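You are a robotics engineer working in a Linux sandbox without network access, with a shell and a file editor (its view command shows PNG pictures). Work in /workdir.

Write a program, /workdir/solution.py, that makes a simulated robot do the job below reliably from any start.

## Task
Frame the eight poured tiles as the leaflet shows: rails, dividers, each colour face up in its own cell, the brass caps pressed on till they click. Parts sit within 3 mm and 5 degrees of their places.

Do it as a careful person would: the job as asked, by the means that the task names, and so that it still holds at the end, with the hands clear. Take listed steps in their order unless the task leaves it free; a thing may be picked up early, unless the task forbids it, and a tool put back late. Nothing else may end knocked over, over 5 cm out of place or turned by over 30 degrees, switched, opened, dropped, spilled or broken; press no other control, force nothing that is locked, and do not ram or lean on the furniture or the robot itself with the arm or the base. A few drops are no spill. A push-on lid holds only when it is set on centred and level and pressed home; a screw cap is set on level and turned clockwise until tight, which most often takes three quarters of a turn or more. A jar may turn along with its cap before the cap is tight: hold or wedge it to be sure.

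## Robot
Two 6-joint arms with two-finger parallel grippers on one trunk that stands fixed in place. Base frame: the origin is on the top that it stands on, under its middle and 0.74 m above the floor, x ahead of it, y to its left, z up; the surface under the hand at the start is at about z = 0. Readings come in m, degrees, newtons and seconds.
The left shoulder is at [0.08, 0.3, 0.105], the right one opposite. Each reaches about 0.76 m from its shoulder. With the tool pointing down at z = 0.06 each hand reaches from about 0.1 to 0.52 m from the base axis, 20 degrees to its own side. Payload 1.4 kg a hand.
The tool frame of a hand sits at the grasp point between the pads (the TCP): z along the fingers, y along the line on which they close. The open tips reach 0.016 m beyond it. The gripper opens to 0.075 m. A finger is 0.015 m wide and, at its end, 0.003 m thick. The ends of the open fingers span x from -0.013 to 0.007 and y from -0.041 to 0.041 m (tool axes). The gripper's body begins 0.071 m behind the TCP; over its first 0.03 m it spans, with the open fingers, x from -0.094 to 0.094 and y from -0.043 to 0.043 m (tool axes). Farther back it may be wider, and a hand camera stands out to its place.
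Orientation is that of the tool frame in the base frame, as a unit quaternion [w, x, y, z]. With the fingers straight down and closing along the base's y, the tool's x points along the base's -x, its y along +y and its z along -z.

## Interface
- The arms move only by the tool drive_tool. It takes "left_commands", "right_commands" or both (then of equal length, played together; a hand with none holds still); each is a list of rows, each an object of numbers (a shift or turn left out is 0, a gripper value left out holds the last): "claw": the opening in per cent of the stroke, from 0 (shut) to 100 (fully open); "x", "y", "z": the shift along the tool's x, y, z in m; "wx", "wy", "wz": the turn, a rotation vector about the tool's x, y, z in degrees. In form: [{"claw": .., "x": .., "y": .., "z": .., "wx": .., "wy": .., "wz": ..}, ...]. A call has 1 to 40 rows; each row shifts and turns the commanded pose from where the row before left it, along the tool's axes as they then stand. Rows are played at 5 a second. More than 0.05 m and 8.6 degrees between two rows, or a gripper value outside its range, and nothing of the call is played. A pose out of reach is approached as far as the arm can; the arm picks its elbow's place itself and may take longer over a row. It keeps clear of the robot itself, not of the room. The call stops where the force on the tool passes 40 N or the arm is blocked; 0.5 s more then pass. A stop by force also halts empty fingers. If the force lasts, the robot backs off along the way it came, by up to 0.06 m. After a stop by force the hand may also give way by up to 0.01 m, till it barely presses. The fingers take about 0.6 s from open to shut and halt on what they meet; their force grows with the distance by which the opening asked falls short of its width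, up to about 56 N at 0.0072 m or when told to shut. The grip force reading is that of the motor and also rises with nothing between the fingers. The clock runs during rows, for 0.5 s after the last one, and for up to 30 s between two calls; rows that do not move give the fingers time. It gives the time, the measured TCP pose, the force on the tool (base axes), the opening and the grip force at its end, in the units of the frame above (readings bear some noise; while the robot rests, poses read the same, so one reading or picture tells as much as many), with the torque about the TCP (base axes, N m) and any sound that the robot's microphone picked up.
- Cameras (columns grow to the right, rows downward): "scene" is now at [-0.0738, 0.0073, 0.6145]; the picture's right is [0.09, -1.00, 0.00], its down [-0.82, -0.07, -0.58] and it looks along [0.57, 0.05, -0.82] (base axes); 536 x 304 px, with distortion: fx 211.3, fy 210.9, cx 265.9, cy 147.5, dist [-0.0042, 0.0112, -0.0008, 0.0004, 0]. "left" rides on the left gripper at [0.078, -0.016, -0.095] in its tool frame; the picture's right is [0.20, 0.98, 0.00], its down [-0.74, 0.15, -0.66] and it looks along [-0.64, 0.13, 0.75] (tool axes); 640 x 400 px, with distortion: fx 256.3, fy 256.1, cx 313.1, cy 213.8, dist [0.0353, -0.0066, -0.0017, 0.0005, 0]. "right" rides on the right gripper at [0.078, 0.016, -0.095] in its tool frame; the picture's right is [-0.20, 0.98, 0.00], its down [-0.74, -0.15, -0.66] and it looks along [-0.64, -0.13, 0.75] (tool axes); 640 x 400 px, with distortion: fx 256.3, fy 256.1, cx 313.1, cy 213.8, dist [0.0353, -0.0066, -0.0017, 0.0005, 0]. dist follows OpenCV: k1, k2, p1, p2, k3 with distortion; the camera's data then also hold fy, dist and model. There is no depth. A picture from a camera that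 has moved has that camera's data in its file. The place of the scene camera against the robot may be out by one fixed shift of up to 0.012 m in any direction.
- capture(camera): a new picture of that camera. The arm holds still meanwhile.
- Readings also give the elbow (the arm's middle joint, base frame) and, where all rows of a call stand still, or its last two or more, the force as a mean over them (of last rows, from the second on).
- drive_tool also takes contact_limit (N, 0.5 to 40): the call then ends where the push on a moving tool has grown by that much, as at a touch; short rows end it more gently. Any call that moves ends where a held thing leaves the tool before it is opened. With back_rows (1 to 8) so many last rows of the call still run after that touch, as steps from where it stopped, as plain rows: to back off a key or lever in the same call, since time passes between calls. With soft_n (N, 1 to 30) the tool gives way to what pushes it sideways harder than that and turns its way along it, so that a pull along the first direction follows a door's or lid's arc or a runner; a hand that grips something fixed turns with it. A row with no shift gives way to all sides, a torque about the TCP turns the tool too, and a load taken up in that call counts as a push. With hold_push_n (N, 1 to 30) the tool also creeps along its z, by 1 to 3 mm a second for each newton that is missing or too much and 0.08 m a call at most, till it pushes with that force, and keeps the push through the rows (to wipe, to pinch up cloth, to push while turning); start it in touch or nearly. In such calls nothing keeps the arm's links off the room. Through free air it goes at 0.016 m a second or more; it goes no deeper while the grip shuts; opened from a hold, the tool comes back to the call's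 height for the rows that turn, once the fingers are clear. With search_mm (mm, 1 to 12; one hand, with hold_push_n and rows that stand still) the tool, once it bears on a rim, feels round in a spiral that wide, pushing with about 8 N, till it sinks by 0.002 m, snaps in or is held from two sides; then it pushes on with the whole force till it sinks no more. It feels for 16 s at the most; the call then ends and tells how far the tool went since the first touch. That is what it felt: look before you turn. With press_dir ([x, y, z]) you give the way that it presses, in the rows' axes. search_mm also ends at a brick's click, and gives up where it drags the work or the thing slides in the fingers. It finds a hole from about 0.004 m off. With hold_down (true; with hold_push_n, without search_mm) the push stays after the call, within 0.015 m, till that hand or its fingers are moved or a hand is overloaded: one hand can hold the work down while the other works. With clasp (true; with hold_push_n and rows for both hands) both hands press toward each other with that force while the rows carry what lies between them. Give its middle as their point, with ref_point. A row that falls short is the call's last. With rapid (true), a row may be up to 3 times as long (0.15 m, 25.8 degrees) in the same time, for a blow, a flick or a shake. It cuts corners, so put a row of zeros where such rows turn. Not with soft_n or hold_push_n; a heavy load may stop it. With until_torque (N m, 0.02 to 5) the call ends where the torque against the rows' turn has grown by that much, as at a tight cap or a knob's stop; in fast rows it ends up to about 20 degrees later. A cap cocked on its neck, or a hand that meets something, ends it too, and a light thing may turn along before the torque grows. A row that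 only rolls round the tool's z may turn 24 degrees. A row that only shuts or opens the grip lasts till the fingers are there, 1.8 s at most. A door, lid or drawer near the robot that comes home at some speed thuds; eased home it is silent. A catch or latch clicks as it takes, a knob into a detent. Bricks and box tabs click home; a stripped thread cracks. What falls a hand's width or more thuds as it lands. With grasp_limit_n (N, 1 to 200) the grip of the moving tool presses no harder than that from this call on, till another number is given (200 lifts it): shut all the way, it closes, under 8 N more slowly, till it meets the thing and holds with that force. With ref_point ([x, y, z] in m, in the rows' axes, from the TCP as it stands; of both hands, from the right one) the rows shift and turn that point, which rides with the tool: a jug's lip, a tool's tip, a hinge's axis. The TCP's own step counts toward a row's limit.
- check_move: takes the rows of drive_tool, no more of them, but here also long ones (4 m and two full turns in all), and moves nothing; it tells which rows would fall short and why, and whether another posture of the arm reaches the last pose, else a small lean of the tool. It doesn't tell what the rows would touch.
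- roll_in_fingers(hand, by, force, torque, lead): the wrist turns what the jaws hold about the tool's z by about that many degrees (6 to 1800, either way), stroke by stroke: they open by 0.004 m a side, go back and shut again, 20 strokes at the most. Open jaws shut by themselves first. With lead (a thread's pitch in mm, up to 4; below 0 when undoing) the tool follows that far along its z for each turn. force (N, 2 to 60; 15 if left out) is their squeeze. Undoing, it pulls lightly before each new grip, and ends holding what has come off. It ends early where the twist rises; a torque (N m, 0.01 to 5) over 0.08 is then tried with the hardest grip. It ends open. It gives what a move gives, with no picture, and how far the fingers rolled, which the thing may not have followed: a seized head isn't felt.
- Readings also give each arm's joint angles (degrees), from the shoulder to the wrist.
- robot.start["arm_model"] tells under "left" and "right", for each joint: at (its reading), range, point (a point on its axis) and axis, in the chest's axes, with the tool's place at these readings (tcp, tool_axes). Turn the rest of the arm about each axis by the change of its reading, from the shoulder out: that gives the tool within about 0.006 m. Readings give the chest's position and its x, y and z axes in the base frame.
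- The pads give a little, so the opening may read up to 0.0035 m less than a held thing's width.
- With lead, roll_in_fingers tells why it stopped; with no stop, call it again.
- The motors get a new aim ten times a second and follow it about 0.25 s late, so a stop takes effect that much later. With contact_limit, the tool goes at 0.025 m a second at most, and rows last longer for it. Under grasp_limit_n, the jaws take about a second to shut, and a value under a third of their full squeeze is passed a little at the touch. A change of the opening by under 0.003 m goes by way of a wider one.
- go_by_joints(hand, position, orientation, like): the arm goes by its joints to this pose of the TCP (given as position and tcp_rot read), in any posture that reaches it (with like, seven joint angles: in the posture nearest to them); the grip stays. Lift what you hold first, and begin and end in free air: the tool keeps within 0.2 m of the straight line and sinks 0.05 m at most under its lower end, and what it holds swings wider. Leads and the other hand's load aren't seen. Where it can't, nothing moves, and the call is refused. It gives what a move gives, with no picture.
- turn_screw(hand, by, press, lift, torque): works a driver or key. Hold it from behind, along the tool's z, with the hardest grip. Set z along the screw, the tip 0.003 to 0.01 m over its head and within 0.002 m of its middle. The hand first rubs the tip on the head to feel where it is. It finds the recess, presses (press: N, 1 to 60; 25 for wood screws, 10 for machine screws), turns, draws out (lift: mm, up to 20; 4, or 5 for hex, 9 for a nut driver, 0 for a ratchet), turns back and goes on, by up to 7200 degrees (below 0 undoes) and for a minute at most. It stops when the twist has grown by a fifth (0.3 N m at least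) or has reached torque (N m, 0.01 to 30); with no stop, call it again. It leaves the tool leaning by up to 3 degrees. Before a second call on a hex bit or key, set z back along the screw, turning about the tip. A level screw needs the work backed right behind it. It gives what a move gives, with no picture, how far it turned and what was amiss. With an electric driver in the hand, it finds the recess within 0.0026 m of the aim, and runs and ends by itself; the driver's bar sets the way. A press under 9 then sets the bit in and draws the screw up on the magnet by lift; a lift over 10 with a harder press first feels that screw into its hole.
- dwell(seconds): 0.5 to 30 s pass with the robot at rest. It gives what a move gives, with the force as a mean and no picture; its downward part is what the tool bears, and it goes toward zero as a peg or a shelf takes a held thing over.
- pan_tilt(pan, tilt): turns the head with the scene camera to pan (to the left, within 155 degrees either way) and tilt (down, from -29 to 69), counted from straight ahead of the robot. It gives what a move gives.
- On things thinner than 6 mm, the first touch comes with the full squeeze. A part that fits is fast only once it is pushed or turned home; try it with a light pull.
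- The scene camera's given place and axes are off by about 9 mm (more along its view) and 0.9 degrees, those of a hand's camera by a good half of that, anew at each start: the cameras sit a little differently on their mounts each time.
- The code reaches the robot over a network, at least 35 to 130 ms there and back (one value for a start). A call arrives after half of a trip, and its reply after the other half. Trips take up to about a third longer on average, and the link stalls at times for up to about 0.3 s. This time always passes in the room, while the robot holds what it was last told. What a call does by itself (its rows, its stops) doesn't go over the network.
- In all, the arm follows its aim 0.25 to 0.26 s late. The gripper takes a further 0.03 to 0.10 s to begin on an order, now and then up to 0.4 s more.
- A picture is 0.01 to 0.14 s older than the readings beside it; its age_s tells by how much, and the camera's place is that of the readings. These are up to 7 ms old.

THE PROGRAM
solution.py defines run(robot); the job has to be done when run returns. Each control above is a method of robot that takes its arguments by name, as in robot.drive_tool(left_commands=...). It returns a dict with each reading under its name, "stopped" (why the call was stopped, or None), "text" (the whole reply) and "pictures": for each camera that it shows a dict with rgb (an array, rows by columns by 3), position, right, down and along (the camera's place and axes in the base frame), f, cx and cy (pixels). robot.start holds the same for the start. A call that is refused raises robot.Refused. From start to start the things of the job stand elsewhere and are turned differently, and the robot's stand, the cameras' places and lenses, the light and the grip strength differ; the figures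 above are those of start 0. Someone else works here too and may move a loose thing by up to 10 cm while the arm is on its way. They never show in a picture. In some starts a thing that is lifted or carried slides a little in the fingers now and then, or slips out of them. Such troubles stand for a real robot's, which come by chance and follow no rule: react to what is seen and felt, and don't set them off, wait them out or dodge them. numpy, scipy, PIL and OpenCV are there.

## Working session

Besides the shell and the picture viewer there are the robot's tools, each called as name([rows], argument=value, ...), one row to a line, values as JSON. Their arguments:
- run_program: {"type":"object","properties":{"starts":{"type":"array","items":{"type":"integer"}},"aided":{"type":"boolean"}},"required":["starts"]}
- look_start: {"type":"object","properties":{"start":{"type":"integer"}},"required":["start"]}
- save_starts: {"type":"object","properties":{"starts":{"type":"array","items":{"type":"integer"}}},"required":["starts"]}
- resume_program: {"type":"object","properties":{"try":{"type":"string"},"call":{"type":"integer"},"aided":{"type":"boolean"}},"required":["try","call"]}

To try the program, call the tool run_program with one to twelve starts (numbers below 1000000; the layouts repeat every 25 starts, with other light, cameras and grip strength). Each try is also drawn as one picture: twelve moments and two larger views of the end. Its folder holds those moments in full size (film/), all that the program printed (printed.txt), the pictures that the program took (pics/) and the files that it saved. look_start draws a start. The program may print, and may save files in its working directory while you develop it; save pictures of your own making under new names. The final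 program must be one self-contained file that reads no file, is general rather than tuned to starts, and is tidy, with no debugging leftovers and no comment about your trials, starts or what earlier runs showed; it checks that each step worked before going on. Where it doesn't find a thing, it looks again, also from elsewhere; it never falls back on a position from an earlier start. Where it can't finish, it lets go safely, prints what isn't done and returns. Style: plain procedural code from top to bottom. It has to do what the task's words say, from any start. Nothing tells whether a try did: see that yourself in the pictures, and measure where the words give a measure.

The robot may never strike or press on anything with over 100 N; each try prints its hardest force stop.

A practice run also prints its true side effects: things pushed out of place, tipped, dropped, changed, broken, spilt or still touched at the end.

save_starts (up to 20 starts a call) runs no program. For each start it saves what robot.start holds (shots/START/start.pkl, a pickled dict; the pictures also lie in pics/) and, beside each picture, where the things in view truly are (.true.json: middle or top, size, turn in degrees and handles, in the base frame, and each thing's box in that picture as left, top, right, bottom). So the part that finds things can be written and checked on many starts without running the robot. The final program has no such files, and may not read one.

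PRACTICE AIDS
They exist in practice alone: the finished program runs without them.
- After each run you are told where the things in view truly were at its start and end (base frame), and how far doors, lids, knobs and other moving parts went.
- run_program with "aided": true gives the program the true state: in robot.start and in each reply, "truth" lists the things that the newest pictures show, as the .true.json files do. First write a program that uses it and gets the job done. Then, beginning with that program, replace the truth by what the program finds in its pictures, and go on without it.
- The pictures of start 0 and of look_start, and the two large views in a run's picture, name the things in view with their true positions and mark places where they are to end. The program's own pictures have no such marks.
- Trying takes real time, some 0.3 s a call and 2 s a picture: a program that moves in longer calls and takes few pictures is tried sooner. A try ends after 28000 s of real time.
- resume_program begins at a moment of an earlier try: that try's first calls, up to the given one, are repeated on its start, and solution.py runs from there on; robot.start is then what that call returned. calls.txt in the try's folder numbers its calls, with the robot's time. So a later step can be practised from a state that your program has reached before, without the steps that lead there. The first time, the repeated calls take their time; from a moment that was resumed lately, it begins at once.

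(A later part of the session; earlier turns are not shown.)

View /workdir/pics/lay.png

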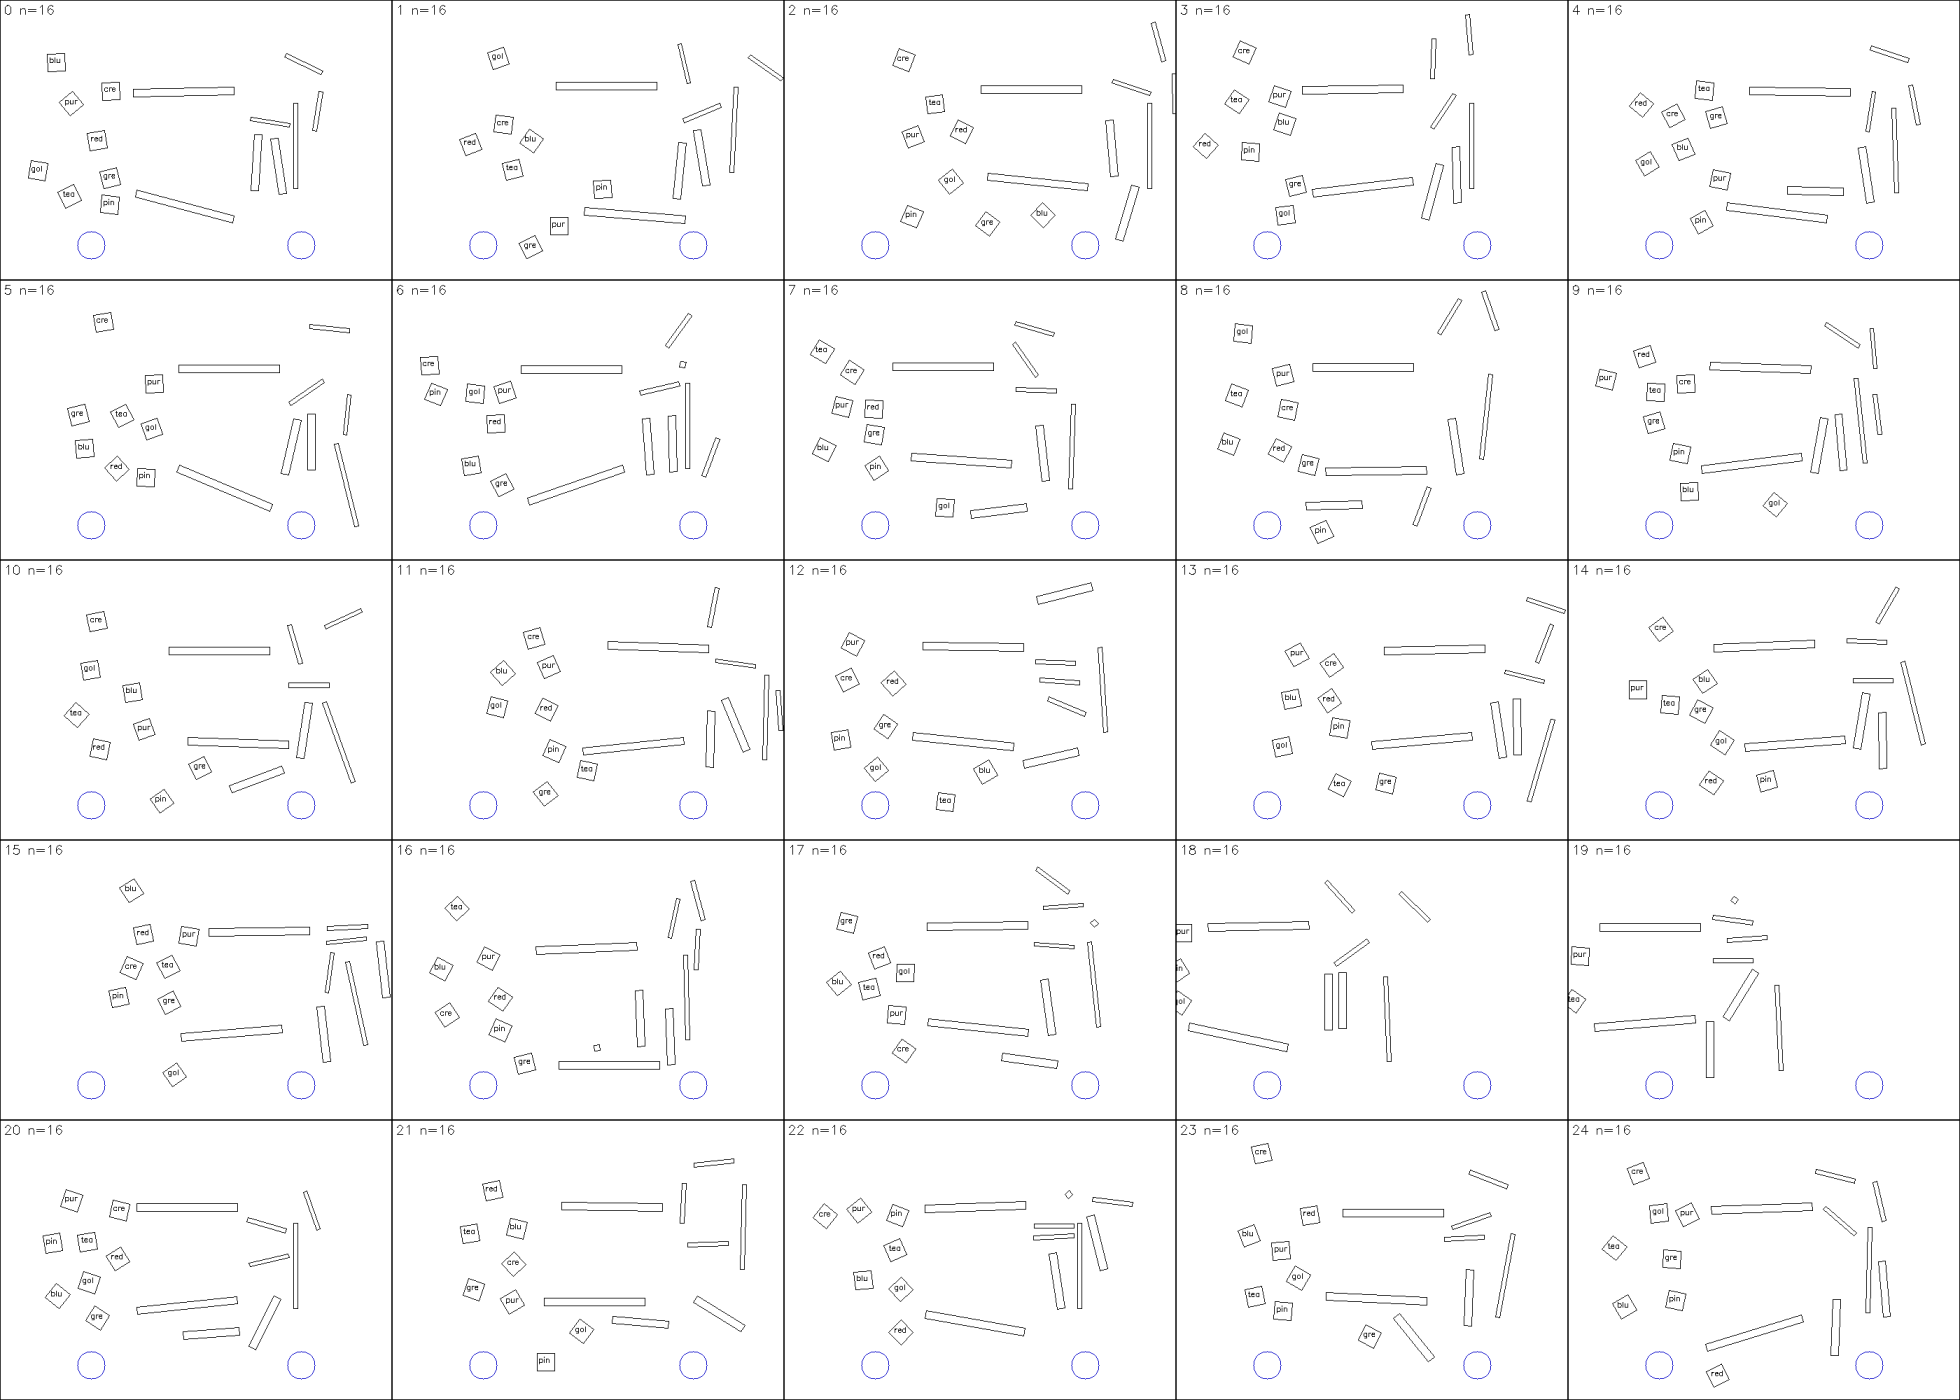

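look_start(start=18)

```text
clock: 0.0
left_position: [0.1873, 0.6262, 0.1183]
left_tcp_rot: [-0.002, -0.001, 1.0, 0.004]
left_contact_force: [0.2, 1.0, 0.5]
left_torque: [0.03, 0.03, -0.04]
left_opening: 0.0749
left_gripper_force: 0.0
left_joint angles: [-62.1, 21.1, 0.0, 81.1, 77.5, 90.4, -62.0]
left_elbow: [0.1128, 0.4021, 0.3514]
right_position: [0.3972, -0.2979, 0.131]
right_tcp_rot: [-0.001, 0.001, 1.0, 0.002]
right_contact_force: [0.4, 1.1, -1.2]
right_torque: [0.02, -0.03, -0.03]
right_opening: 0.075
right_gripper_force: 0.1
right_joint angles: [0.2, 24.8, 0.0, 72.9, 82.4, 89.8, 0.3]
right_elbow: [0.191, -0.297, 0.3473]
chest position: [0.0001, 0.0, 0.105]
chest axes: [[1.0, 0.0, 0.0], [0.0, 1.0, 0.0], [0.0, 0.0, 1.0]]
head pan, tilt: [32.0, 51.3]
pictures: runs/003_start18/pics/000_scene.png, runs/003_start18/pics/000_right.png, runs/003_start18/pics/000_left.png
```

```bash
cd /workdir; python3 - <<'E'
import json
for s in (18,19,6):
  for c in ['scene']:
    print(s,c)
    for t in json.load(open(f'shots/{s}/pics/000_{c}.true.json'))['things']: print('  ',t)
import numpy as np
for s in range(40):
    T=json.load(open(f'shots/{s}/pics/000_scene.true.json'))['things']
    r=[t for t in T if t['name']=='long frame rail']
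    r.sort(key=lambda t:-t['centre'][0])
    print(s,r[0]['centre'],r[0]['yaw'],[ (t['name'],t['tilt']) for t in T if t['tilt']], sorted(set(tuple(t['size']) for t in T)) if s in(0,1,2,30) else '')
E
```

```text
18 scene
   {'name': 'long frame rail', 'centre': [0.513, 0.324, 0.006], 'size': [0.288, 0.022, 0.012], 'yaw': -89.0, 'tilt': 0, 'foot_top_z': [0.0, 0.012], 'box': [255, 108, 313, 133]}
   {'name': 'short frame rail', 'centre': [0.298, 0.125, 0.006], 'size': [0.16, 0.022, 0.012], 'yaw': 0.0, 'tilt': 0, 'foot_top_z': [0.0, 0.012], 'box': [290, 156, 314, 191]}
   {'name': 'long frame rail', 'centre': [0.196, 0.382, 0.006], 'size': [0.288, 0.022, 0.012], 'yaw': -102.0, 'tilt': 0, 'foot_top_z': [0.0, 0.012], 'box': [208, 142, 259, 189]}
   {'name': 'short frame rail', 'centre': [0.301, 0.084, 0.006], 'size': [0.16, 0.022, 0.012], 'yaw': -180.0, 'tilt': 0, 'foot_top_z': [0.0, 0.012], 'box': [301, 160, 324, 197]}
   {'name': 'long divider', 'centre': [0.248, -0.044, 0.005], 'size': [0.243, 0.012, 0.01], 'yaw': -178.0, 'tilt': 0, 'foot_top_z': [0.0, 0.01], 'box': [330, 178, 355, 244]}
   {'name': 'short divider', 'centre': [0.438, 0.058, 0.005], 'size': [0.115, 0.012, 0.01], 'yaw': -54.0, 'tilt': 0, 'foot_top_z': [0.0, 0.01], 'box': [319, 152, 348, 157]}
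   {'name': 'short divider', 'centre': [0.569, -0.122, 0.005], 'size': [0.115, 0.012, 0.01], 'yaw': 46.0, 'tilt': 0, 'foot_top_z': [0.0, 0.01], 'box': [378, 139, 395, 159]}
   {'name': 'short divider', 'centre': [0.598, 0.092, 0.005], 'size': [0.115, 0.012, 0.01], 'yaw': 42.0, 'tilt': 0, 'foot_top_z': [0.0, 0.01], 'box': [331, 117, 345, 137]}
   {'name': 'teal poured tile', 'centre': [0.41, 0.751, 0.01], 'size': [0.05, 0.05, 0.02], 'yaw': -140.0, 'tilt': 0, 'foot_top_z': [0.0, 0.02]}
   {'name': 'gold poured tile', 'centre': [0.294, 0.549, 0.01], 'size': [0.05, 0.05, 0.02], 'yaw': -124.0, 'tilt': 0, 'foot_top_z': [0.0, 0.02], 'box': [206, 123, 221, 137]}
   {'name': 'cream poured tile', 'centre': [0.524, 0.651, 0.01], 'size': [0.05, 0.05, 0.02], 'yaw': -122.0, 'tilt': 0, 'foot_top_z': [0.0, 0.02], 'box': [221, 90, 235, 101]}
   {'name': 'green poured tile', 'centre': [0.258, 0.704, 0.01], 'size': [0.05, 0.05, 0.02], 'yaw': -91.0, 'tilt': 0, 'foot_top_z': [0.0, 0.02]}
   {'name': 'blue poured tile', 'centre': [0.397, 0.661, 0.01], 'size': [0.05, 0.05, 0.02], 'yaw': 12.0, 'tilt': 0, 'foot_top_z': [0.0, 0.02], 'box': [203, 102, 217, 114]}
   {'name': 'purple poured tile', 'centre': [0.494, 0.54, 0.01], 'size': [0.05, 0.05, 0.02], 'yaw': -91.0, 'tilt': 0, 'foot_top_z': [0.0, 0.02], 'box': [235, 100, 249, 111]}
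   {'name': 'pink poured tile', 'centre': [0.387, 0.555, 0.01], 'size': [0.05, 0.05, 0.02], 'yaw': 121.0, 'tilt': 0, 'foot_top_z': [0.0, 0.02], 'box': [219, 112, 232, 122]}
   {'name': 'red poured tile', 'centre': [0.093, 0.594, 0.01], 'size': [0.05, 0.05, 0.02], 'yaw': 174.0, 'tilt': 0, 'foot_top_z': [0.0, 0.02], 'box': [160, 149, 180, 166]}
19 scene
   {'name': 'long frame rail', 'centre': [0.51, 0.325, 0.006], 'size': [0.288, 0.022, 0.012], 'yaw': -90.0, 'tilt': 0, 'foot_top_z': [0.0, 0.012], 'box': [257, 85, 322, 117]}
   {'name': 'short frame rail', 'centre': [0.161, 0.154, 0.006], 'size': [0.16, 0.022, 0.012], 'yaw': 0.0, 'tilt': 0, 'foot_top_z': [0.0, 0.012], 'box': [261, 168, 296, 215]}
   {'name': 'long frame rail', 'centre': [0.236, 0.34, 0.006], 'size': [0.288, 0.022, 0.012], 'yaw': -85.0, 'tilt': 0, 'foot_top_z': [0.0, 0.012], 'box': [207, 127, 283, 166]}
   {'name': 'short frame rail', 'centre': [0.317, 0.066, 0.006], 'size': [0.16, 0.022, 0.012], 'yaw': -32.0, 'tilt': 0, 'foot_top_z': [0.0, 0.012], 'box': [305, 154, 351, 179]}
   {'name': 'long divider', 'centre': [0.223, -0.043, 0.005], 'size': [0.243, 0.012, 0.01], 'yaw': 3.0, 'tilt': 0, 'foot_top_z': [0.0, 0.01], 'box': [333, 175, 365, 252]}
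   {'name': 'short divider', 'centre': [0.415, 0.088, 0.005], 'size': [0.115, 0.012, 0.01], 'yaw': -90.0, 'tilt': 0, 'foot_top_z': [0.0, 0.01], 'box': [318, 134, 351, 152]}
   {'name': 'short divider', 'centre': [0.477, 0.048, 0.005], 'size': [0.115, 0.012, 0.01], 'yaw': -87.0, 'tilt': 0, 'foot_top_z': [0.0, 0.01], 'box': [335, 128, 369, 144]}
   {'name': 'short divider', 'centre': [0.531, 0.089, 0.005], 'size': [0.115, 0.012, 0.01], 'yaw': 82.0, 'tilt': 0, 'foot_top_z': [0.0, 0.01], 'box': [332, 112, 361, 131]}
   {'name': 'teal poured tile', 'centre': [0.299, 0.543, 0.01], 'size': [0.05, 0.05, 0.02], 'yaw': 145.0, 'tilt': 0, 'foot_top_z': [0.0, 0.02], 'box': [203, 101, 219, 117]}
   {'name': 'gold poured tile', 'centre': [0.326, 0.636, 0.01], 'size': [0.05, 0.05, 0.02], 'yaw': 173.0, 'tilt': 0, 'foot_top_z': [0.0, 0.02]}
   {'name': 'cream poured tile', 'centre': [0.461, 0.697, 0.01], 'size': [0.05, 0.05, 0.02], 'yaw': -177.0, 'tilt': 0, 'foot_top_z': [0.0, 0.02], 'box': [200, 67, 217, 79]}
   {'name': 'blue poured tile', 'centre': [0.18, 0.618, 0.01], 'size': [0.05, 0.05, 0.02], 'yaw': -127.0, 'tilt': 0, 'foot_top_z': [0.0, 0.02]}
   {'name': 'purple poured tile', 'centre': [0.428, 0.525, 0.01], 'size': [0.05, 0.05, 0.02], 'yaw': 86.0, 'tilt': 0, 'foot_top_z': [0.0, 0.02], 'box': [226, 84, 244, 99]}
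   {'name': 'pink poured tile', 'centre': [0.458, 0.617, 0.01], 'size': [0.05, 0.05, 0.02], 'yaw': -169.0, 'tilt': 0, 'foot_top_z': [0.0, 0.02], 'box': [214, 74, 231, 87]}
   {'name': 'red poured tile', 'centre': [0.246, 0.727, 0.01], 'size': [0.05, 0.05, 0.02], 'yaw': 94.0, 'tilt': 0, 'foot_top_z': [0.0, 0.02]}
   {'name': 'corner cap', 'centre': [0.588, 0.084, 0.007], 'size': [0.016, 0.016, 0.013], 'yaw': 145.0, 'tilt': 0, 'foot_top_z': [0.0, 0.013]}
6 scene
   {'name': 'long frame rail', 'centre': [0.505, 0.047, 0.006], 'size': [0.288, 0.022, 0.012], 'yaw': -90.0, 'tilt': 0, 'foot_top_z': [0.0, 0.012], 'box': [231, 120, 297, 128]}
   {'name': 'short frame rail', 'centre': [0.284, -0.172, 0.006], 'size': [0.16, 0.022, 0.012], 'yaw': -176.0, 'tilt': 0, 'foot_top_z': [0.0, 0.012], 'box': [314, 152, 328, 191]}
   {'name': 'long frame rail', 'centre': [0.174, 0.034, 0.006], 'size': [0.288, 0.022, 0.012], 'yaw': 109.0, 'tilt': 0, 'foot_top_z': [0.0, 0.012], 'box': [217, 183, 302, 212]}
   {'name': 'short frame rail', 'centre': [0.292, -0.242, 0.006], 'size': [0.16, 0.022, 0.012], 'yaw': 2.0, 'tilt': 0, 'foot_top_z': [0.0, 0.012], 'box': [332, 151, 347, 190]}
   {'name': 'long divider', 'centre': [0.343, -0.285, 0.005], 'size': [0.243, 0.012, 0.01], 'yaw': 0.0, 'tilt': 0, 'foot_top_z': [0.0, 0.01], 'box': [341, 134, 357, 189]}
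   {'name': 'short divider', 'centre': [0.253, -0.351, 0.005], 'size': [0.115, 0.012, 0.01], 'yaw': 160.0, 'tilt': 0, 'foot_top_z': [0.0, 0.01], 'box': [368, 167, 375, 197]}
   {'name': 'short divider', 'centre': [0.45, -0.205, 0.005], 'size': [0.115, 0.012, 0.01], 'yaw': -77.0, 'tilt': 0, 'foot_top_z': [0.0, 0.01], 'box': [310, 133, 338, 140]}
   {'name': 'short divider', 'centre': [0.615, -0.259, 0.005], 'size': [0.115, 0.012, 0.01], 'yaw': -36.0, 'tilt': 0, 'foot_top_z': [0.0, 0.01], 'box': [324, 102, 338, 118]}
   {'name': 'gold poured tile', 'centre': [0.435, 0.322, 0.01], 'size': [0.05, 0.05, 0.02], 'yaw': 84.0, 'tilt': 0, 'foot_top_z': [0.0, 0.02], 'box': [188, 125, 204, 138]}
   {'name': 'cream poured tile', 'centre': [0.515, 0.452, 0.01], 'size': [0.05, 0.05, 0.02], 'yaw': 4.0, 'tilt': 0, 'foot_top_z': [0.0, 0.02], 'box': [164, 111, 179, 122]}
   {'name': 'green poured tile', 'centre': [0.174, 0.245, 0.01], 'size': [0.05, 0.05, 0.02], 'yaw': -152.0, 'tilt': 0, 'foot_top_z': [0.0, 0.02], 'box': [188, 181, 208, 202]}
   {'name': 'blue poured tile', 'centre': [0.229, 0.333, 0.01], 'size': [0.05, 0.05, 0.02], 'yaw': -80.0, 'tilt': 0, 'foot_top_z': [0.0, 0.02], 'box': [167, 167, 186, 184]}
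   {'name': 'purple poured tile', 'centre': [0.439, 0.237, 0.01], 'size': [0.05, 0.05, 0.02], 'yaw': -73.0, 'tilt': 0, 'foot_top_z': [0.0, 0.02], 'box': [210, 125, 224, 139]}
   {'name': 'pink poured tile', 'centre': [0.433, 0.434, 0.01], 'size': [0.05, 0.05, 0.02], 'yaw': 68.0, 'tilt': 0, 'foot_top_z': [0.0, 0.02], 'box': [160, 124, 179, 138]}
   {'name': 'red poured tile', 'centre': [0.349, 0.263, 0.01], 'size': [0.05, 0.05, 0.02], 'yaw': -178.0, 'tilt': 0, 'foot_top_z': [0.0, 0.02], 'box': [197, 143, 213, 156]}
   {'name': 'corner cap', 'centre': [0.518, -0.271, 0.007], 'size': [0.016, 0.016, 0.013], 'yaw': 80.0, 'tilt': 0, 'foot_top_z': [0.0, 0.013]}
0 [0.497, 0.035, 0.006] -89.0 [] [(0.05, 0.05, 0.02), (0.115, 0.012, 0.01), (0.16, 0.022, 0.012), (0.243, 0.012, 0.01), (0.288, 0.022, 0.012)]
1 [0.515, -0.053, 0.006] -90.0 [] [(0.05, 0.05, 0.02), (0.115, 0.012, 0.01), (0.16, 0.022, 0.012), (0.243, 0.012, 0.01), (0.288, 0.022, 0.012)]
2 [0.504, -0.146, 0.006] -90.0 [] [(0.05, 0.05, 0.02), (0.115, 0.012, 0.01), (0.16, 0.022, 0.012), (0.243, 0.012, 0.01), (0.288, 0.022, 0.012)]
3 [0.504, 0.055, 0.006] -89.0 [] 
4 [0.498, -0.103, 0.006] -91.0 [] 
5 [0.507, -0.095, 0.006] -90.0 [] 
6 [0.505, 0.047, 0.006] -90.0 [] 
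7 [0.512, 0.105, 0.006] -90.0 [] 
8 [0.51, 0.025, 0.006] -90.0 [] 
9 [0.509, 0.01, 0.006] -92.0 [] 
10 [0.501, -0.066, 0.006] -90.0 [] 
11 [0.511, -0.201, 0.006] -92.0 [] 
12 [0.512, 0.019, 0.006] -91.0 [] 
13 [0.503, -0.179, 0.006] -89.0 [] 
14 [0.514, -0.001, 0.006] -88.0 [] 
15 [0.498, -0.181, 0.006] -89.0 [] 
16 [0.45, 0.004, 0.006] -88.0 [] 
17 [0.514, 0.007, 0.006] -89.0 [] 
18 [0.513, 0.324, 0.006] -89.0 [] 
19 [0.51, 0.325, 0.006] -90.0 [] 
20 [0.51, 0.025, 0.006] -90.0 [] 
21 [0.512, -0.069, 0.006] -91.0 [] 
22 [0.511, 0.013, 0.006] -88.0 [] 
23 [0.495, -0.061, 0.006] -90.0 [] 
24 [0.507, 0.006, 0.006] -88.0 [] 
25 [0.497, 0.035, 0.006] -89.0 [] 
26 [0.515, -0.053, 0.006] -90.0 [] 
27 [0.504, -0.146, 0.006] -90.0 [] 
28 [0.504, 0.055, 0.006] -89.0 [] 
29 [0.498, -0.103, 0.006] -91.0 [] 
30 [0.507, -0.095, 0.006] -90.0 [] [(0.05, 0.05, 0.02), (0.115, 0.012, 0.01), (0.16, 0.022, 0.012), (0.243, 0.012, 0.01), (0.288, 0.022, 0.012)]
31 [0.505, 0.047, 0.006] -90.0 [] 
32 [0.512, 0.105, 0.006] -90.0 [] 
33 [0.51, 0.025, 0.006] -90.0 [] 
34 [0.509, 0.01, 0.006] -92.0 [] 
35 [0.501, -0.066, 0.006] -90.0 [] 
36 [0.511, -0.201, 0.006] -92.0 [] 
37 [0.512, 0.019, 0.006] -91.0 [] 
38 [0.503, -0.179, 0.006] -89.0 [] 
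39 [0.514, -0.001, 0.006] -88.0 [] 
```

```bash
cd /workdir; python3 -c "
import cv2,numpy as np
a=cv2.imread('runs/003_start18/pics/000_scene.png');a=cv2.resize(a,None,fx=2.4,fy=2.4,interpolation=cv2.INTER_CUBIC)[:,:1280]
b=np.hstack([cv2.imread(f'runs/003_start18/pics/000_{c}.png') for c in('left','right')])
cv2.imwrite('pics/t.png',np.vstack([a,b]))
"; ls -R runs
```

```text
runs:
003_start18

runs/003_start18:
pics

runs/003_start18/pics:
000_left.json
000_left.png
000_right.json
000_right.png
000_scene.json
000_scene.png
```

View /workdir/pics/t.png

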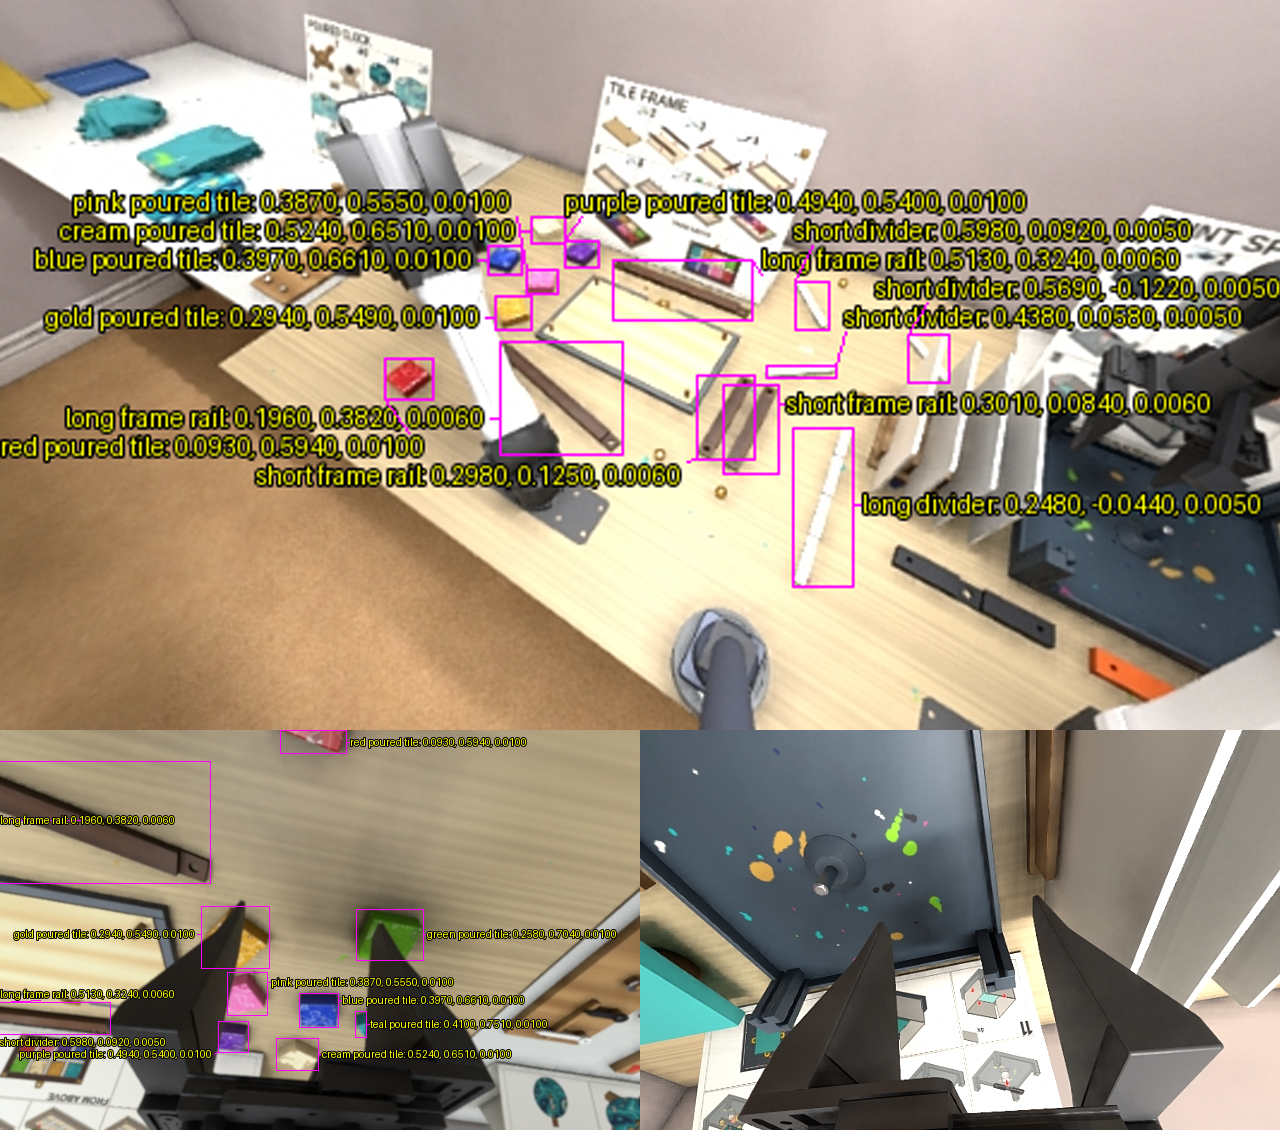

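```bash
cd /workdir; cat > solution.py <<'E'
import time, os, pickle
import numpy as np
from scipy.spatial.transform import Rotation as Rot

def rot(q): return Rot.from_quat([q[1],q[2],q[3],q[0]]).as_matrix()
def down(yaw,pitch=0):
    return Rot.from_euler('z',yaw,degrees=True).as_matrix()@Rot.from_euler('y',pitch,degrees=True).as_matrix()@np.diag([-1.,1,-1])
def run(robot):
    print(os.getcwd(), os.listdir('.'), [a for a in dir(robot) if not a.startswith('_')])
    last=robot.start
    cmd={h:(np.array(last[h+'_position']),rot(last[h+'_tcp_rot'])) for h in('left','right')}
    def go(h,p,R,claw=None,**kw):
        p0,R0=cmd[h]; p=np.array(p,float)
        rv=Rot.from_matrix(R0.T@R).as_rotvec()
        n=max(1,int(np.ceil(max(np.linalg.norm(p-p0)/0.04,np.degrees(np.linalg.norm(rv))/8))))
        rows=[];Rc=R0
        for i in range(n):
            d=Rc.T@(p-p0)/n; w=np.degrees(rv)/n
            r=dict(x=d[0],y=d[1],z=d[2],wx=w[0],wy=w[1],wz=w[2])
            if claw is not None: r['claw']=claw
            rows.append({k:float(v) for k,v in r.items()}); Rc=Rc@Rot.from_rotvec(rv/n).as_matrix()
        t=time.time()
        r=robot.drive_tool(**{h+'_commands':rows},**kw)
        cmd[h]=(p,R)
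        print('go',h,p,'->',np.round((np.array(r[h+'_position'])-p)*1000,1),np.round(np.degrees(Rot.from_matrix(rot(r[h+'_tcp_rot'])@R.T).as_rotvec()),2),r[h+'_contact_force'],r['stopped'],list(r['pictures']),r['clock'],round(time.time()-t,2))
        return r
    def cap(c):
        t=time.time(); r=robot.capture(camera=c); print('cap',c,list(r['pictures']),round(time.time()-t,2),r.get('clock')); return r
    r=go('left',[.33,.035,.16],down(0))
    print(r['text']); print(r.keys()); print(type(r['pictures']))
    r=cap('left'); print(r['text']); print(r.keys())
    r=go('left',[.40,.035,.10],down(0,20)); cap('left')
    r=go('left',[.42,.035,.14],down(0,-30)); cap('left')
    r=go('left',[.40,.10,.05],down(0,0)); cap('left')
    r=go('left',[.40,.10,.05],down(-90,0)); cap('left')
    r=go('left',[.40,.30,.15],down(0,0)); cap('left')
    r=go('right',[.26,-.22,.04],down(0,0)); cap('right')
    r=go('right',[.40,-.24,.04],down(0,0)); cap('right')
    r=go('right',[.48,-.22,.04],down(0,0)); cap('right')
    r=go('right',[.38,-.28,.04],down(70,0)); cap('right')
    r=go('right',[.38,-.28,.14],down(0,0),claw=30); cap('right')
    r=go('right',[.38,-.28,.14],down(0,0),claw=0); cap('right')
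    print(r.get('truth'))
E
```

```text
(no output)
```

run_program(starts=[0], aided=true)

```text
start 0: the program ran to its end; ended at 23 s after 24 calls; force stops 0; side effects: none; picture: runs/004_start0/film.png
truly, at the start (base frame, m): long frame rail middle [0.497, 0.035, 0.006], turned -89.0 degrees; short frame rail middle [0.295, -0.173, 0.006], turned -3.0 degrees; long frame rail middle [0.17, 0.032, 0.006], turned 75.0 degrees; short frame rail middle [0.285, -0.236, 0.006], turned 9.0 degrees; long divider middle [0.343, -0.285, 0.005], turned 0.0 degrees; short divider middle [0.411, -0.212, 0.005], turned -99.0 degrees; short divider middle [0.577, -0.308, 0.005], turned 64.0 degrees; short divider middle [0.442, -0.348, 0.005], turned -9.0 degrees; teal poured tile middle [0.199, 0.361, 0.01], turned 114.0 degrees; gold poured tile middle [0.272, 0.451, 0.01], turned 80.0 degrees; cream poured tile middle [0.499, 0.243, 0.01], turned 92.0 degrees; green poured tile middle [0.251, 0.245, 0.01], turned -167.0 degrees; blue poured tile middle [0.581, 0.399, 0.01], turned -179.0 degrees; purple poured tile middle [0.464, 0.356, 0.01], turned 129.0 degrees; pink poured tile middle [0.175, 0.246, 0.01], turned -6.0 degrees; red poured tile middle [0.358, 0.282, 0.01], turned -170.0 degrees
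truly, at the end (base frame, m): long frame rail middle [0.497, 0.035, 0.006], turned -89.0 degrees; short frame rail middle [0.295, -0.173, 0.006], turned -3.0 degrees; long frame rail middle [0.17, 0.032, 0.006], turned 75.0 degrees; short frame rail middle [0.285, -0.236, 0.006], turned 9.0 degrees; long divider middle [0.343, -0.285, 0.005], turned 0.0 degrees; short divider middle [0.411, -0.212, 0.005], turned -99.0 degrees; short divider middle [0.577, -0.308, 0.005], turned 64.0 degrees; short divider middle [0.442, -0.348, 0.005], turned -9.0 degrees; teal poured tile middle [0.199, 0.361, 0.01], turned 114.0 degrees; gold poured tile middle [0.272, 0.451, 0.01], turned 80.0 degrees; cream poured tile middle [0.499, 0.243, 0.01], turned 92.0 degrees; green poured tile middle [0.251, 0.245, 0.01], turned -167.0 degrees; blue poured tile middle [0.581, 0.399, 0.01], turned -179.0 degrees; purple poured tile middle [0.464, 0.356, 0.01], turned 129.0 degrees; pink poured tile middle [0.175, 0.246, 0.01], turned -6.0 degrees; red poured tile middle [0.358, 0.282, 0.01], turned -170.0 degrees
-0.34  0.  ] [-3.2, -0.1, -1.9] None [] 21.5 1.51
cap right ['right'] 1.3 None
go right [ 0.38 -0.28  0.14] -> [ 0.4  0.  -0.6] [-0.11  0.    0.11] [1.0, 0.7, -0.3] None [] 22.5 0.6
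cap right ['right'] 1.19 None
[{'name': 'long frame rail', 'centre': [0.497, 0.035, 0.006], 'size': [0.288, 0.022, 0.012], 'yaw': -89.0, 'tilt': 0, 'foot_top_z': [0.0, 0.012]}, {'name': 'short frame rail', 'centre': [0.295, -0.173, 0.006], 'size': [0.16, 0.022, 0.012], 'yaw': -3.0, 'tilt': 0, 'foot_top_z': [0.0, 0.012]}, {'name': 'long frame rail', 'centre': [0.17, 0.032, 0.006], 'size': [0.288, 0.022, 0.012], 'yaw': 75.0, 'tilt': 0, 'foot_top_z': [0.0, 0.012]}, {'name': 'short frame rail', 'centre': [0.285, -0.236, 0.006], 'size': [0.16, 0.022, 0.012], 'yaw': 9.0, 'tilt': 0, 'foot_top_z': [0.0, 0.012]}, {'name': 'long divider', 'centre': [0.343, -0.285, 0.005], 'size': [0.243, 0.012, 0.01], 'yaw': 0.0, 'tilt': 0, 'foot_top_z': [0.0, 0.01]}, {'name': 'short divider', 'centre': [0.411, -0.212, 0.005], 'size': [0.115, 0.012, 0.01], 'yaw': -99.0, 'tilt': 0, 'foot_top_z': [0.0, 0.01]}, {'name': 'short divider', 'centre': [0.577, -0.308, 0.005], 'size': [0.115, 0.012, 0.01], 'yaw': 64.0, 'tilt': 0, 'foot_top_z': [0.0, 0.01]}, {'name': 'short divider', 'centre': [0.442, -0.348, 0.005], 'size': [0.115, 0.012, 0.01], 'yaw': -9.0, 'tilt': 0, 'foot_top_z': [0.0, 0.01]}, {'name': 'teal poured tile', 'centre': [0.199, 0.361, 0.01], 'size': [0.05, 0.05, 0.02], 'yaw': 114.0, 'tilt': 0, 'foot_top_z': [0.0, 0.02]}, {'name': 'gold poured tile', 'centre': [0.272, 0.451, 0.01], 'size': [0.05, 0.05, 0.02], 'yaw': 80.0, 'tilt': 0, 'foot_top_z': [0.0, 0.02]}, {'name': 'cream poured tile', 'centre': [0.499, 0.243, 0.01], 'size': [0.05, 0.05, 0.02], 'yaw': 92.0, 'tilt': 0, 'foot_top_z': [0.0, 0.02]}, {'name': 'green poured tile', 'centre': [0.251, 0.245, 0.01], 'size': [0.05, 0.05, 0.02], 'yaw': -167.0, 'tilt': 0, 'foot_top_z': [0.0, 0.02]}, {'name': 'blue poured tile', 'centre': [0.581, 0.399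, 0.01], 'size': [0.05, 0.05, 0.02], 'yaw': -179.0, 'tilt': 0, 'foot_top_z': [0.0, 0.02]}, {'name': 'purple poured tile', 'centre': [0.464, 0.356, 0.01], 'size': [0.05, 0.05, 0.02], 'yaw': 129.0, 'tilt': 0, 'foot_top_z': [0.0, 0.02]}, {'name': 'pink poured tile', 'centre': [0.175, 0.246, 0.01], 'size': [0.05, 0.05, 0.02], 'yaw': -6.0, 'tilt': 0, 'foot_top_z': [0.0, 0.02]}, {'name': 'red poured tile', 'centre': [0.358, 0.282, 0.01], 'size': [0.05, 0.05, 0.02], 'yaw': -170.0, 'tilt': 0, 'foot_top_z': [0.0, 0.02]}]
```

```bash
cd /workdir; ls -R runs/004_start0; cut -c1-400 runs/004_start0/printed.txt; cat runs/004_start0/calls.txt | cut -c1-300 | head -8
```

```text
runs/004_start0:
calls.txt
film
film.png
pics
printed.txt
solution.py

runs/004_start0/film:
00_0s.png
01_0s.png
02_6s.png
03_6s.png
04_6s.png
05_12s.png
06_12s.png
07_19s.png
08_19s.png
09_19s.png
10_23s.png
11_23s.png

runs/004_start0/pics:
000_left.json
000_left.png
000_right.json
000_right.png
000_scene.json
000_scene.png
002_left.json
002_left.png
004_left.json
004_left.png
006_left.json
006_left.png
009_left.json
009_left.png
011_left.json
011_left.png
014_left.json
014_left.png
016_right.json
016_right.png
018_right.json
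018_right.png
020_right.json
020_right.png
023_right.json
023_right.png
025_right.json
025_right.png
027_right.json
027_right.png
/workdir/runs/004_start0 ['.link', 'solution.py', 'printed.txt', 'pics'] ['Refused', 'start']
go left [0.33  0.035 0.16 ] -> [ 20.3  41.8 -10.5] [-1.95 -2.75  0.  ] [-1.5, 0.6, -3.0] None [] 1.8 1.65
clock: 1.8
left_position: [0.3503, 0.0768, 0.1495]
left_tcp_rot: [0.024, 0.0, 1.0, -0.017]
left_contact_force: [-1.5, 0.6, -3.0]
left_torque: [-0.16, -0.25, -0.04]
left_opening: 0.075
left_gripper_force: 0.1
left_joint angles: [33.6, 27.3, 0.0, 64.6, 84.8, 89.8, 33.7]
left_elbow: [0.1773, 0.2219, 0.341]
left hand out of reach, approached as far as the arm can: row 6 (row 6: joint 4 at its end (1 is at the shoulder); short by 0.011 m and 0.0 degrees)
right_position: [0.399, -0.2984, 0.1309]
right_tcp_rot: [0.003, 0.001, 1.0, 0.001]
right_contact_force: [0.2, -0.3, -0.6]
right_torque: [0.01, 0.0, 0.0]
right_opening: 0.0749
right_gripper_force: 0.0
right_joint angles: [0.2, 24.8, 0.0, 72.8, 82.0, 89.9, 0.3]
right_elbow: [0.1906, -0.2992, 0.341]
left joints allow a turn about the tool's z of: [10.0, -80.0]
chest position: [-0.0, 0.0001, 0.105]
chest axes: [[1.0, 0.0, 0.0], [0.0, 1.0, 0.0], [0.0, 0.0, 1.0]]
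head pan, tilt: [4.9, 54.9]
dict_keys(['stopped', 'text', 'clock', 'left_position', 'left_tcp_rot', 'left_contact_force', 'left_torque', 'left_opening', 'left_gripper_force', 'left_joint angles', 'left_elbow', 'left hand out of reach, approached as far as the arm can', 'right_position', 'right_tcp_rot', 'right_contact_force', 'right_torque', 'right_opening', 'right_gripper_force', 'right_joint angles', 'right_elbow', "left j
<class 'dict'>
cap left ['left'] 1.66 None
taken
dict_keys(['stopped', 'text', 'taken', 'truth', 'pictures'])
go left [0.4   0.035 0.1  ] -> [-45.5  42.2  45.5] [ -1.91 -22.29   0.45] [-5.3, 2.0, -3.5] None [] 2.6 0.86
cap left ['left'] 1.42 None
go left [0.42  0.035 0.14 ] -> [-71.1  48.3  48.5] [ -0.42 -19.54   0.24] [2.1, -2.0, 2.2] None [] 4.8 1.78
cap left ['left'] 1.34 None
go left [0.4  0.1  0.05] -> [-35.7  48.5  50.2] [ -0.46 -20.04   0.35] [-1.4, 0.3, 0.0] None [] 6.2 1.12
cap left ['left'] 1.61 None
go left [0.4  0.1  0.05] -> [-40.3  48.2  46.8] [ -0.33 -19.38   0.33] [1.9, -1.7, 0.2] None [] 9.2 2.39
cap left ['left'] 1.41 None
go left [0.4  0.3  0.15] -> [-73.5  49.5  40.2] [  0.   -19.81  -0.23] [-0.3, 0.4, 0.2] None [] 12.3 2.42
cap left ['left'] 1.48 None
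go right [ 0.26 -0.22  0.04] -> [-0.1  0.6 -0.6] [ 0.34 -0.11  0.  ] [1.1, 0.5, 1.0] None [] 14.0 1.08
cap right ['right'] 1.32 None
go right [ 0.4  -0.24  0.04] -> [ 1.9 -0.5 -0.3] [-0.11 -0.11 -0.11] [-3.6, -0.8, -1.1] None [] 15.4 1.2
cap right ['right'] 1.37 None
go right [ 0.48 -0.22  0.04] -> [ 1.2 -2.1  0.3] [-0.11 -0.23  0.  ] [-5.8, -1.5, -1.8] None [] 16.6 0.96
cap right ['right'] 1.37 None
go right [ 0.38 -0.28  0.04] -> [-1.9  0.6 -1.8] [-0.01  0.41  0.05] [2.6, 0.5, 0.0] None [] 19.1 1.48
cap right ['right'] 1.47 None
go right [ 0.38 -0.28  0.14] -> [ 0.   0.3 -0.6] [ 0.   -0.34  0.  ] [-3.2, -0.1, -1.9] None [] 21.5 1.51
cap right ['right'] 1.3 None
go right [ 0.38 -0.28  0.14] -> [ 0.4  0.  -0.6] [-0.11  0.    0.11] [1.0, 0.7, -0.3] None [] 22.5 0.6
cap right ['right'] 1.19 None
[{'name': 'long frame rail', 'centre': [0.497, 0.035, 0.006], 'size': [0.288, 0.022, 0.012], 'yaw': -89.0, 'tilt': 0, 'foot_top_z': [0.0, 0.012]}, {'name': 'short frame rail', 'centre': [0.295, -0.173, 0.006], 'size': [0.16, 0.022, 0.012], 'yaw': -3.0, 'tilt': 0, 'foot_top_z': [0.0, 0.012]}, {'name': 'long frame rail', 'centre': [0.17, 0.032, 0.006], 'size': [0.288, 0.022, 0.012], 'yaw': 75.0, 'ti
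1 1.8 s drive_tool
2 1.9 s capture
3 2.6 s drive_tool
4 2.7 s capture
5 4.8 s drive_tool
6 4.8 s capture
7 6.2 s drive_tool
8 6.2 s capture
```

```bash
cd /workdir; cat > mont.py <<'E'
import sys,cv2,numpy as np
def mont(files,out,cols=3,scale=1.0):
    ims=[]
    for f in files:
        im=cv2.imread(f) if isinstance(f,str) else f
        im=cv2.resize(im,None,fx=scale,fy=scale,interpolation=cv2.INTER_CUBIC if scale>1 else cv2.INTER_AREA) if scale!=1 else im.copy()
        if isinstance(f,str): cv2.putText(im,f.split('/')[-1][:-4],(4,14),0,.5,(0,0,255),1)
        ims.append(im)
    H=max(i.shape[0] for i in ims);W=max(i.shape[1] for i in ims)
    ims=[cv2.copyMakeBorder(i,0,H-i.shape[0],0,W-i.shape[1],0) for i in ims]
    while len(ims)%cols: ims.append(np.zeros_like(ims[0]))
    cv2.imwrite(out,np.vstack([np.hstack(ims[r:r+cols]) for r in range(0,len(ims),cols)]))
if __name__=='__main__':
    mont(sys.argv[3:],'/workdir/pics/m.png',int(sys.argv[1]),float(sys.argv[2]))
E
python3 mont.py 3 1 $(ls runs/004_start0/pics/*.png | grep -v 000_)
```

```text
(no output)
```

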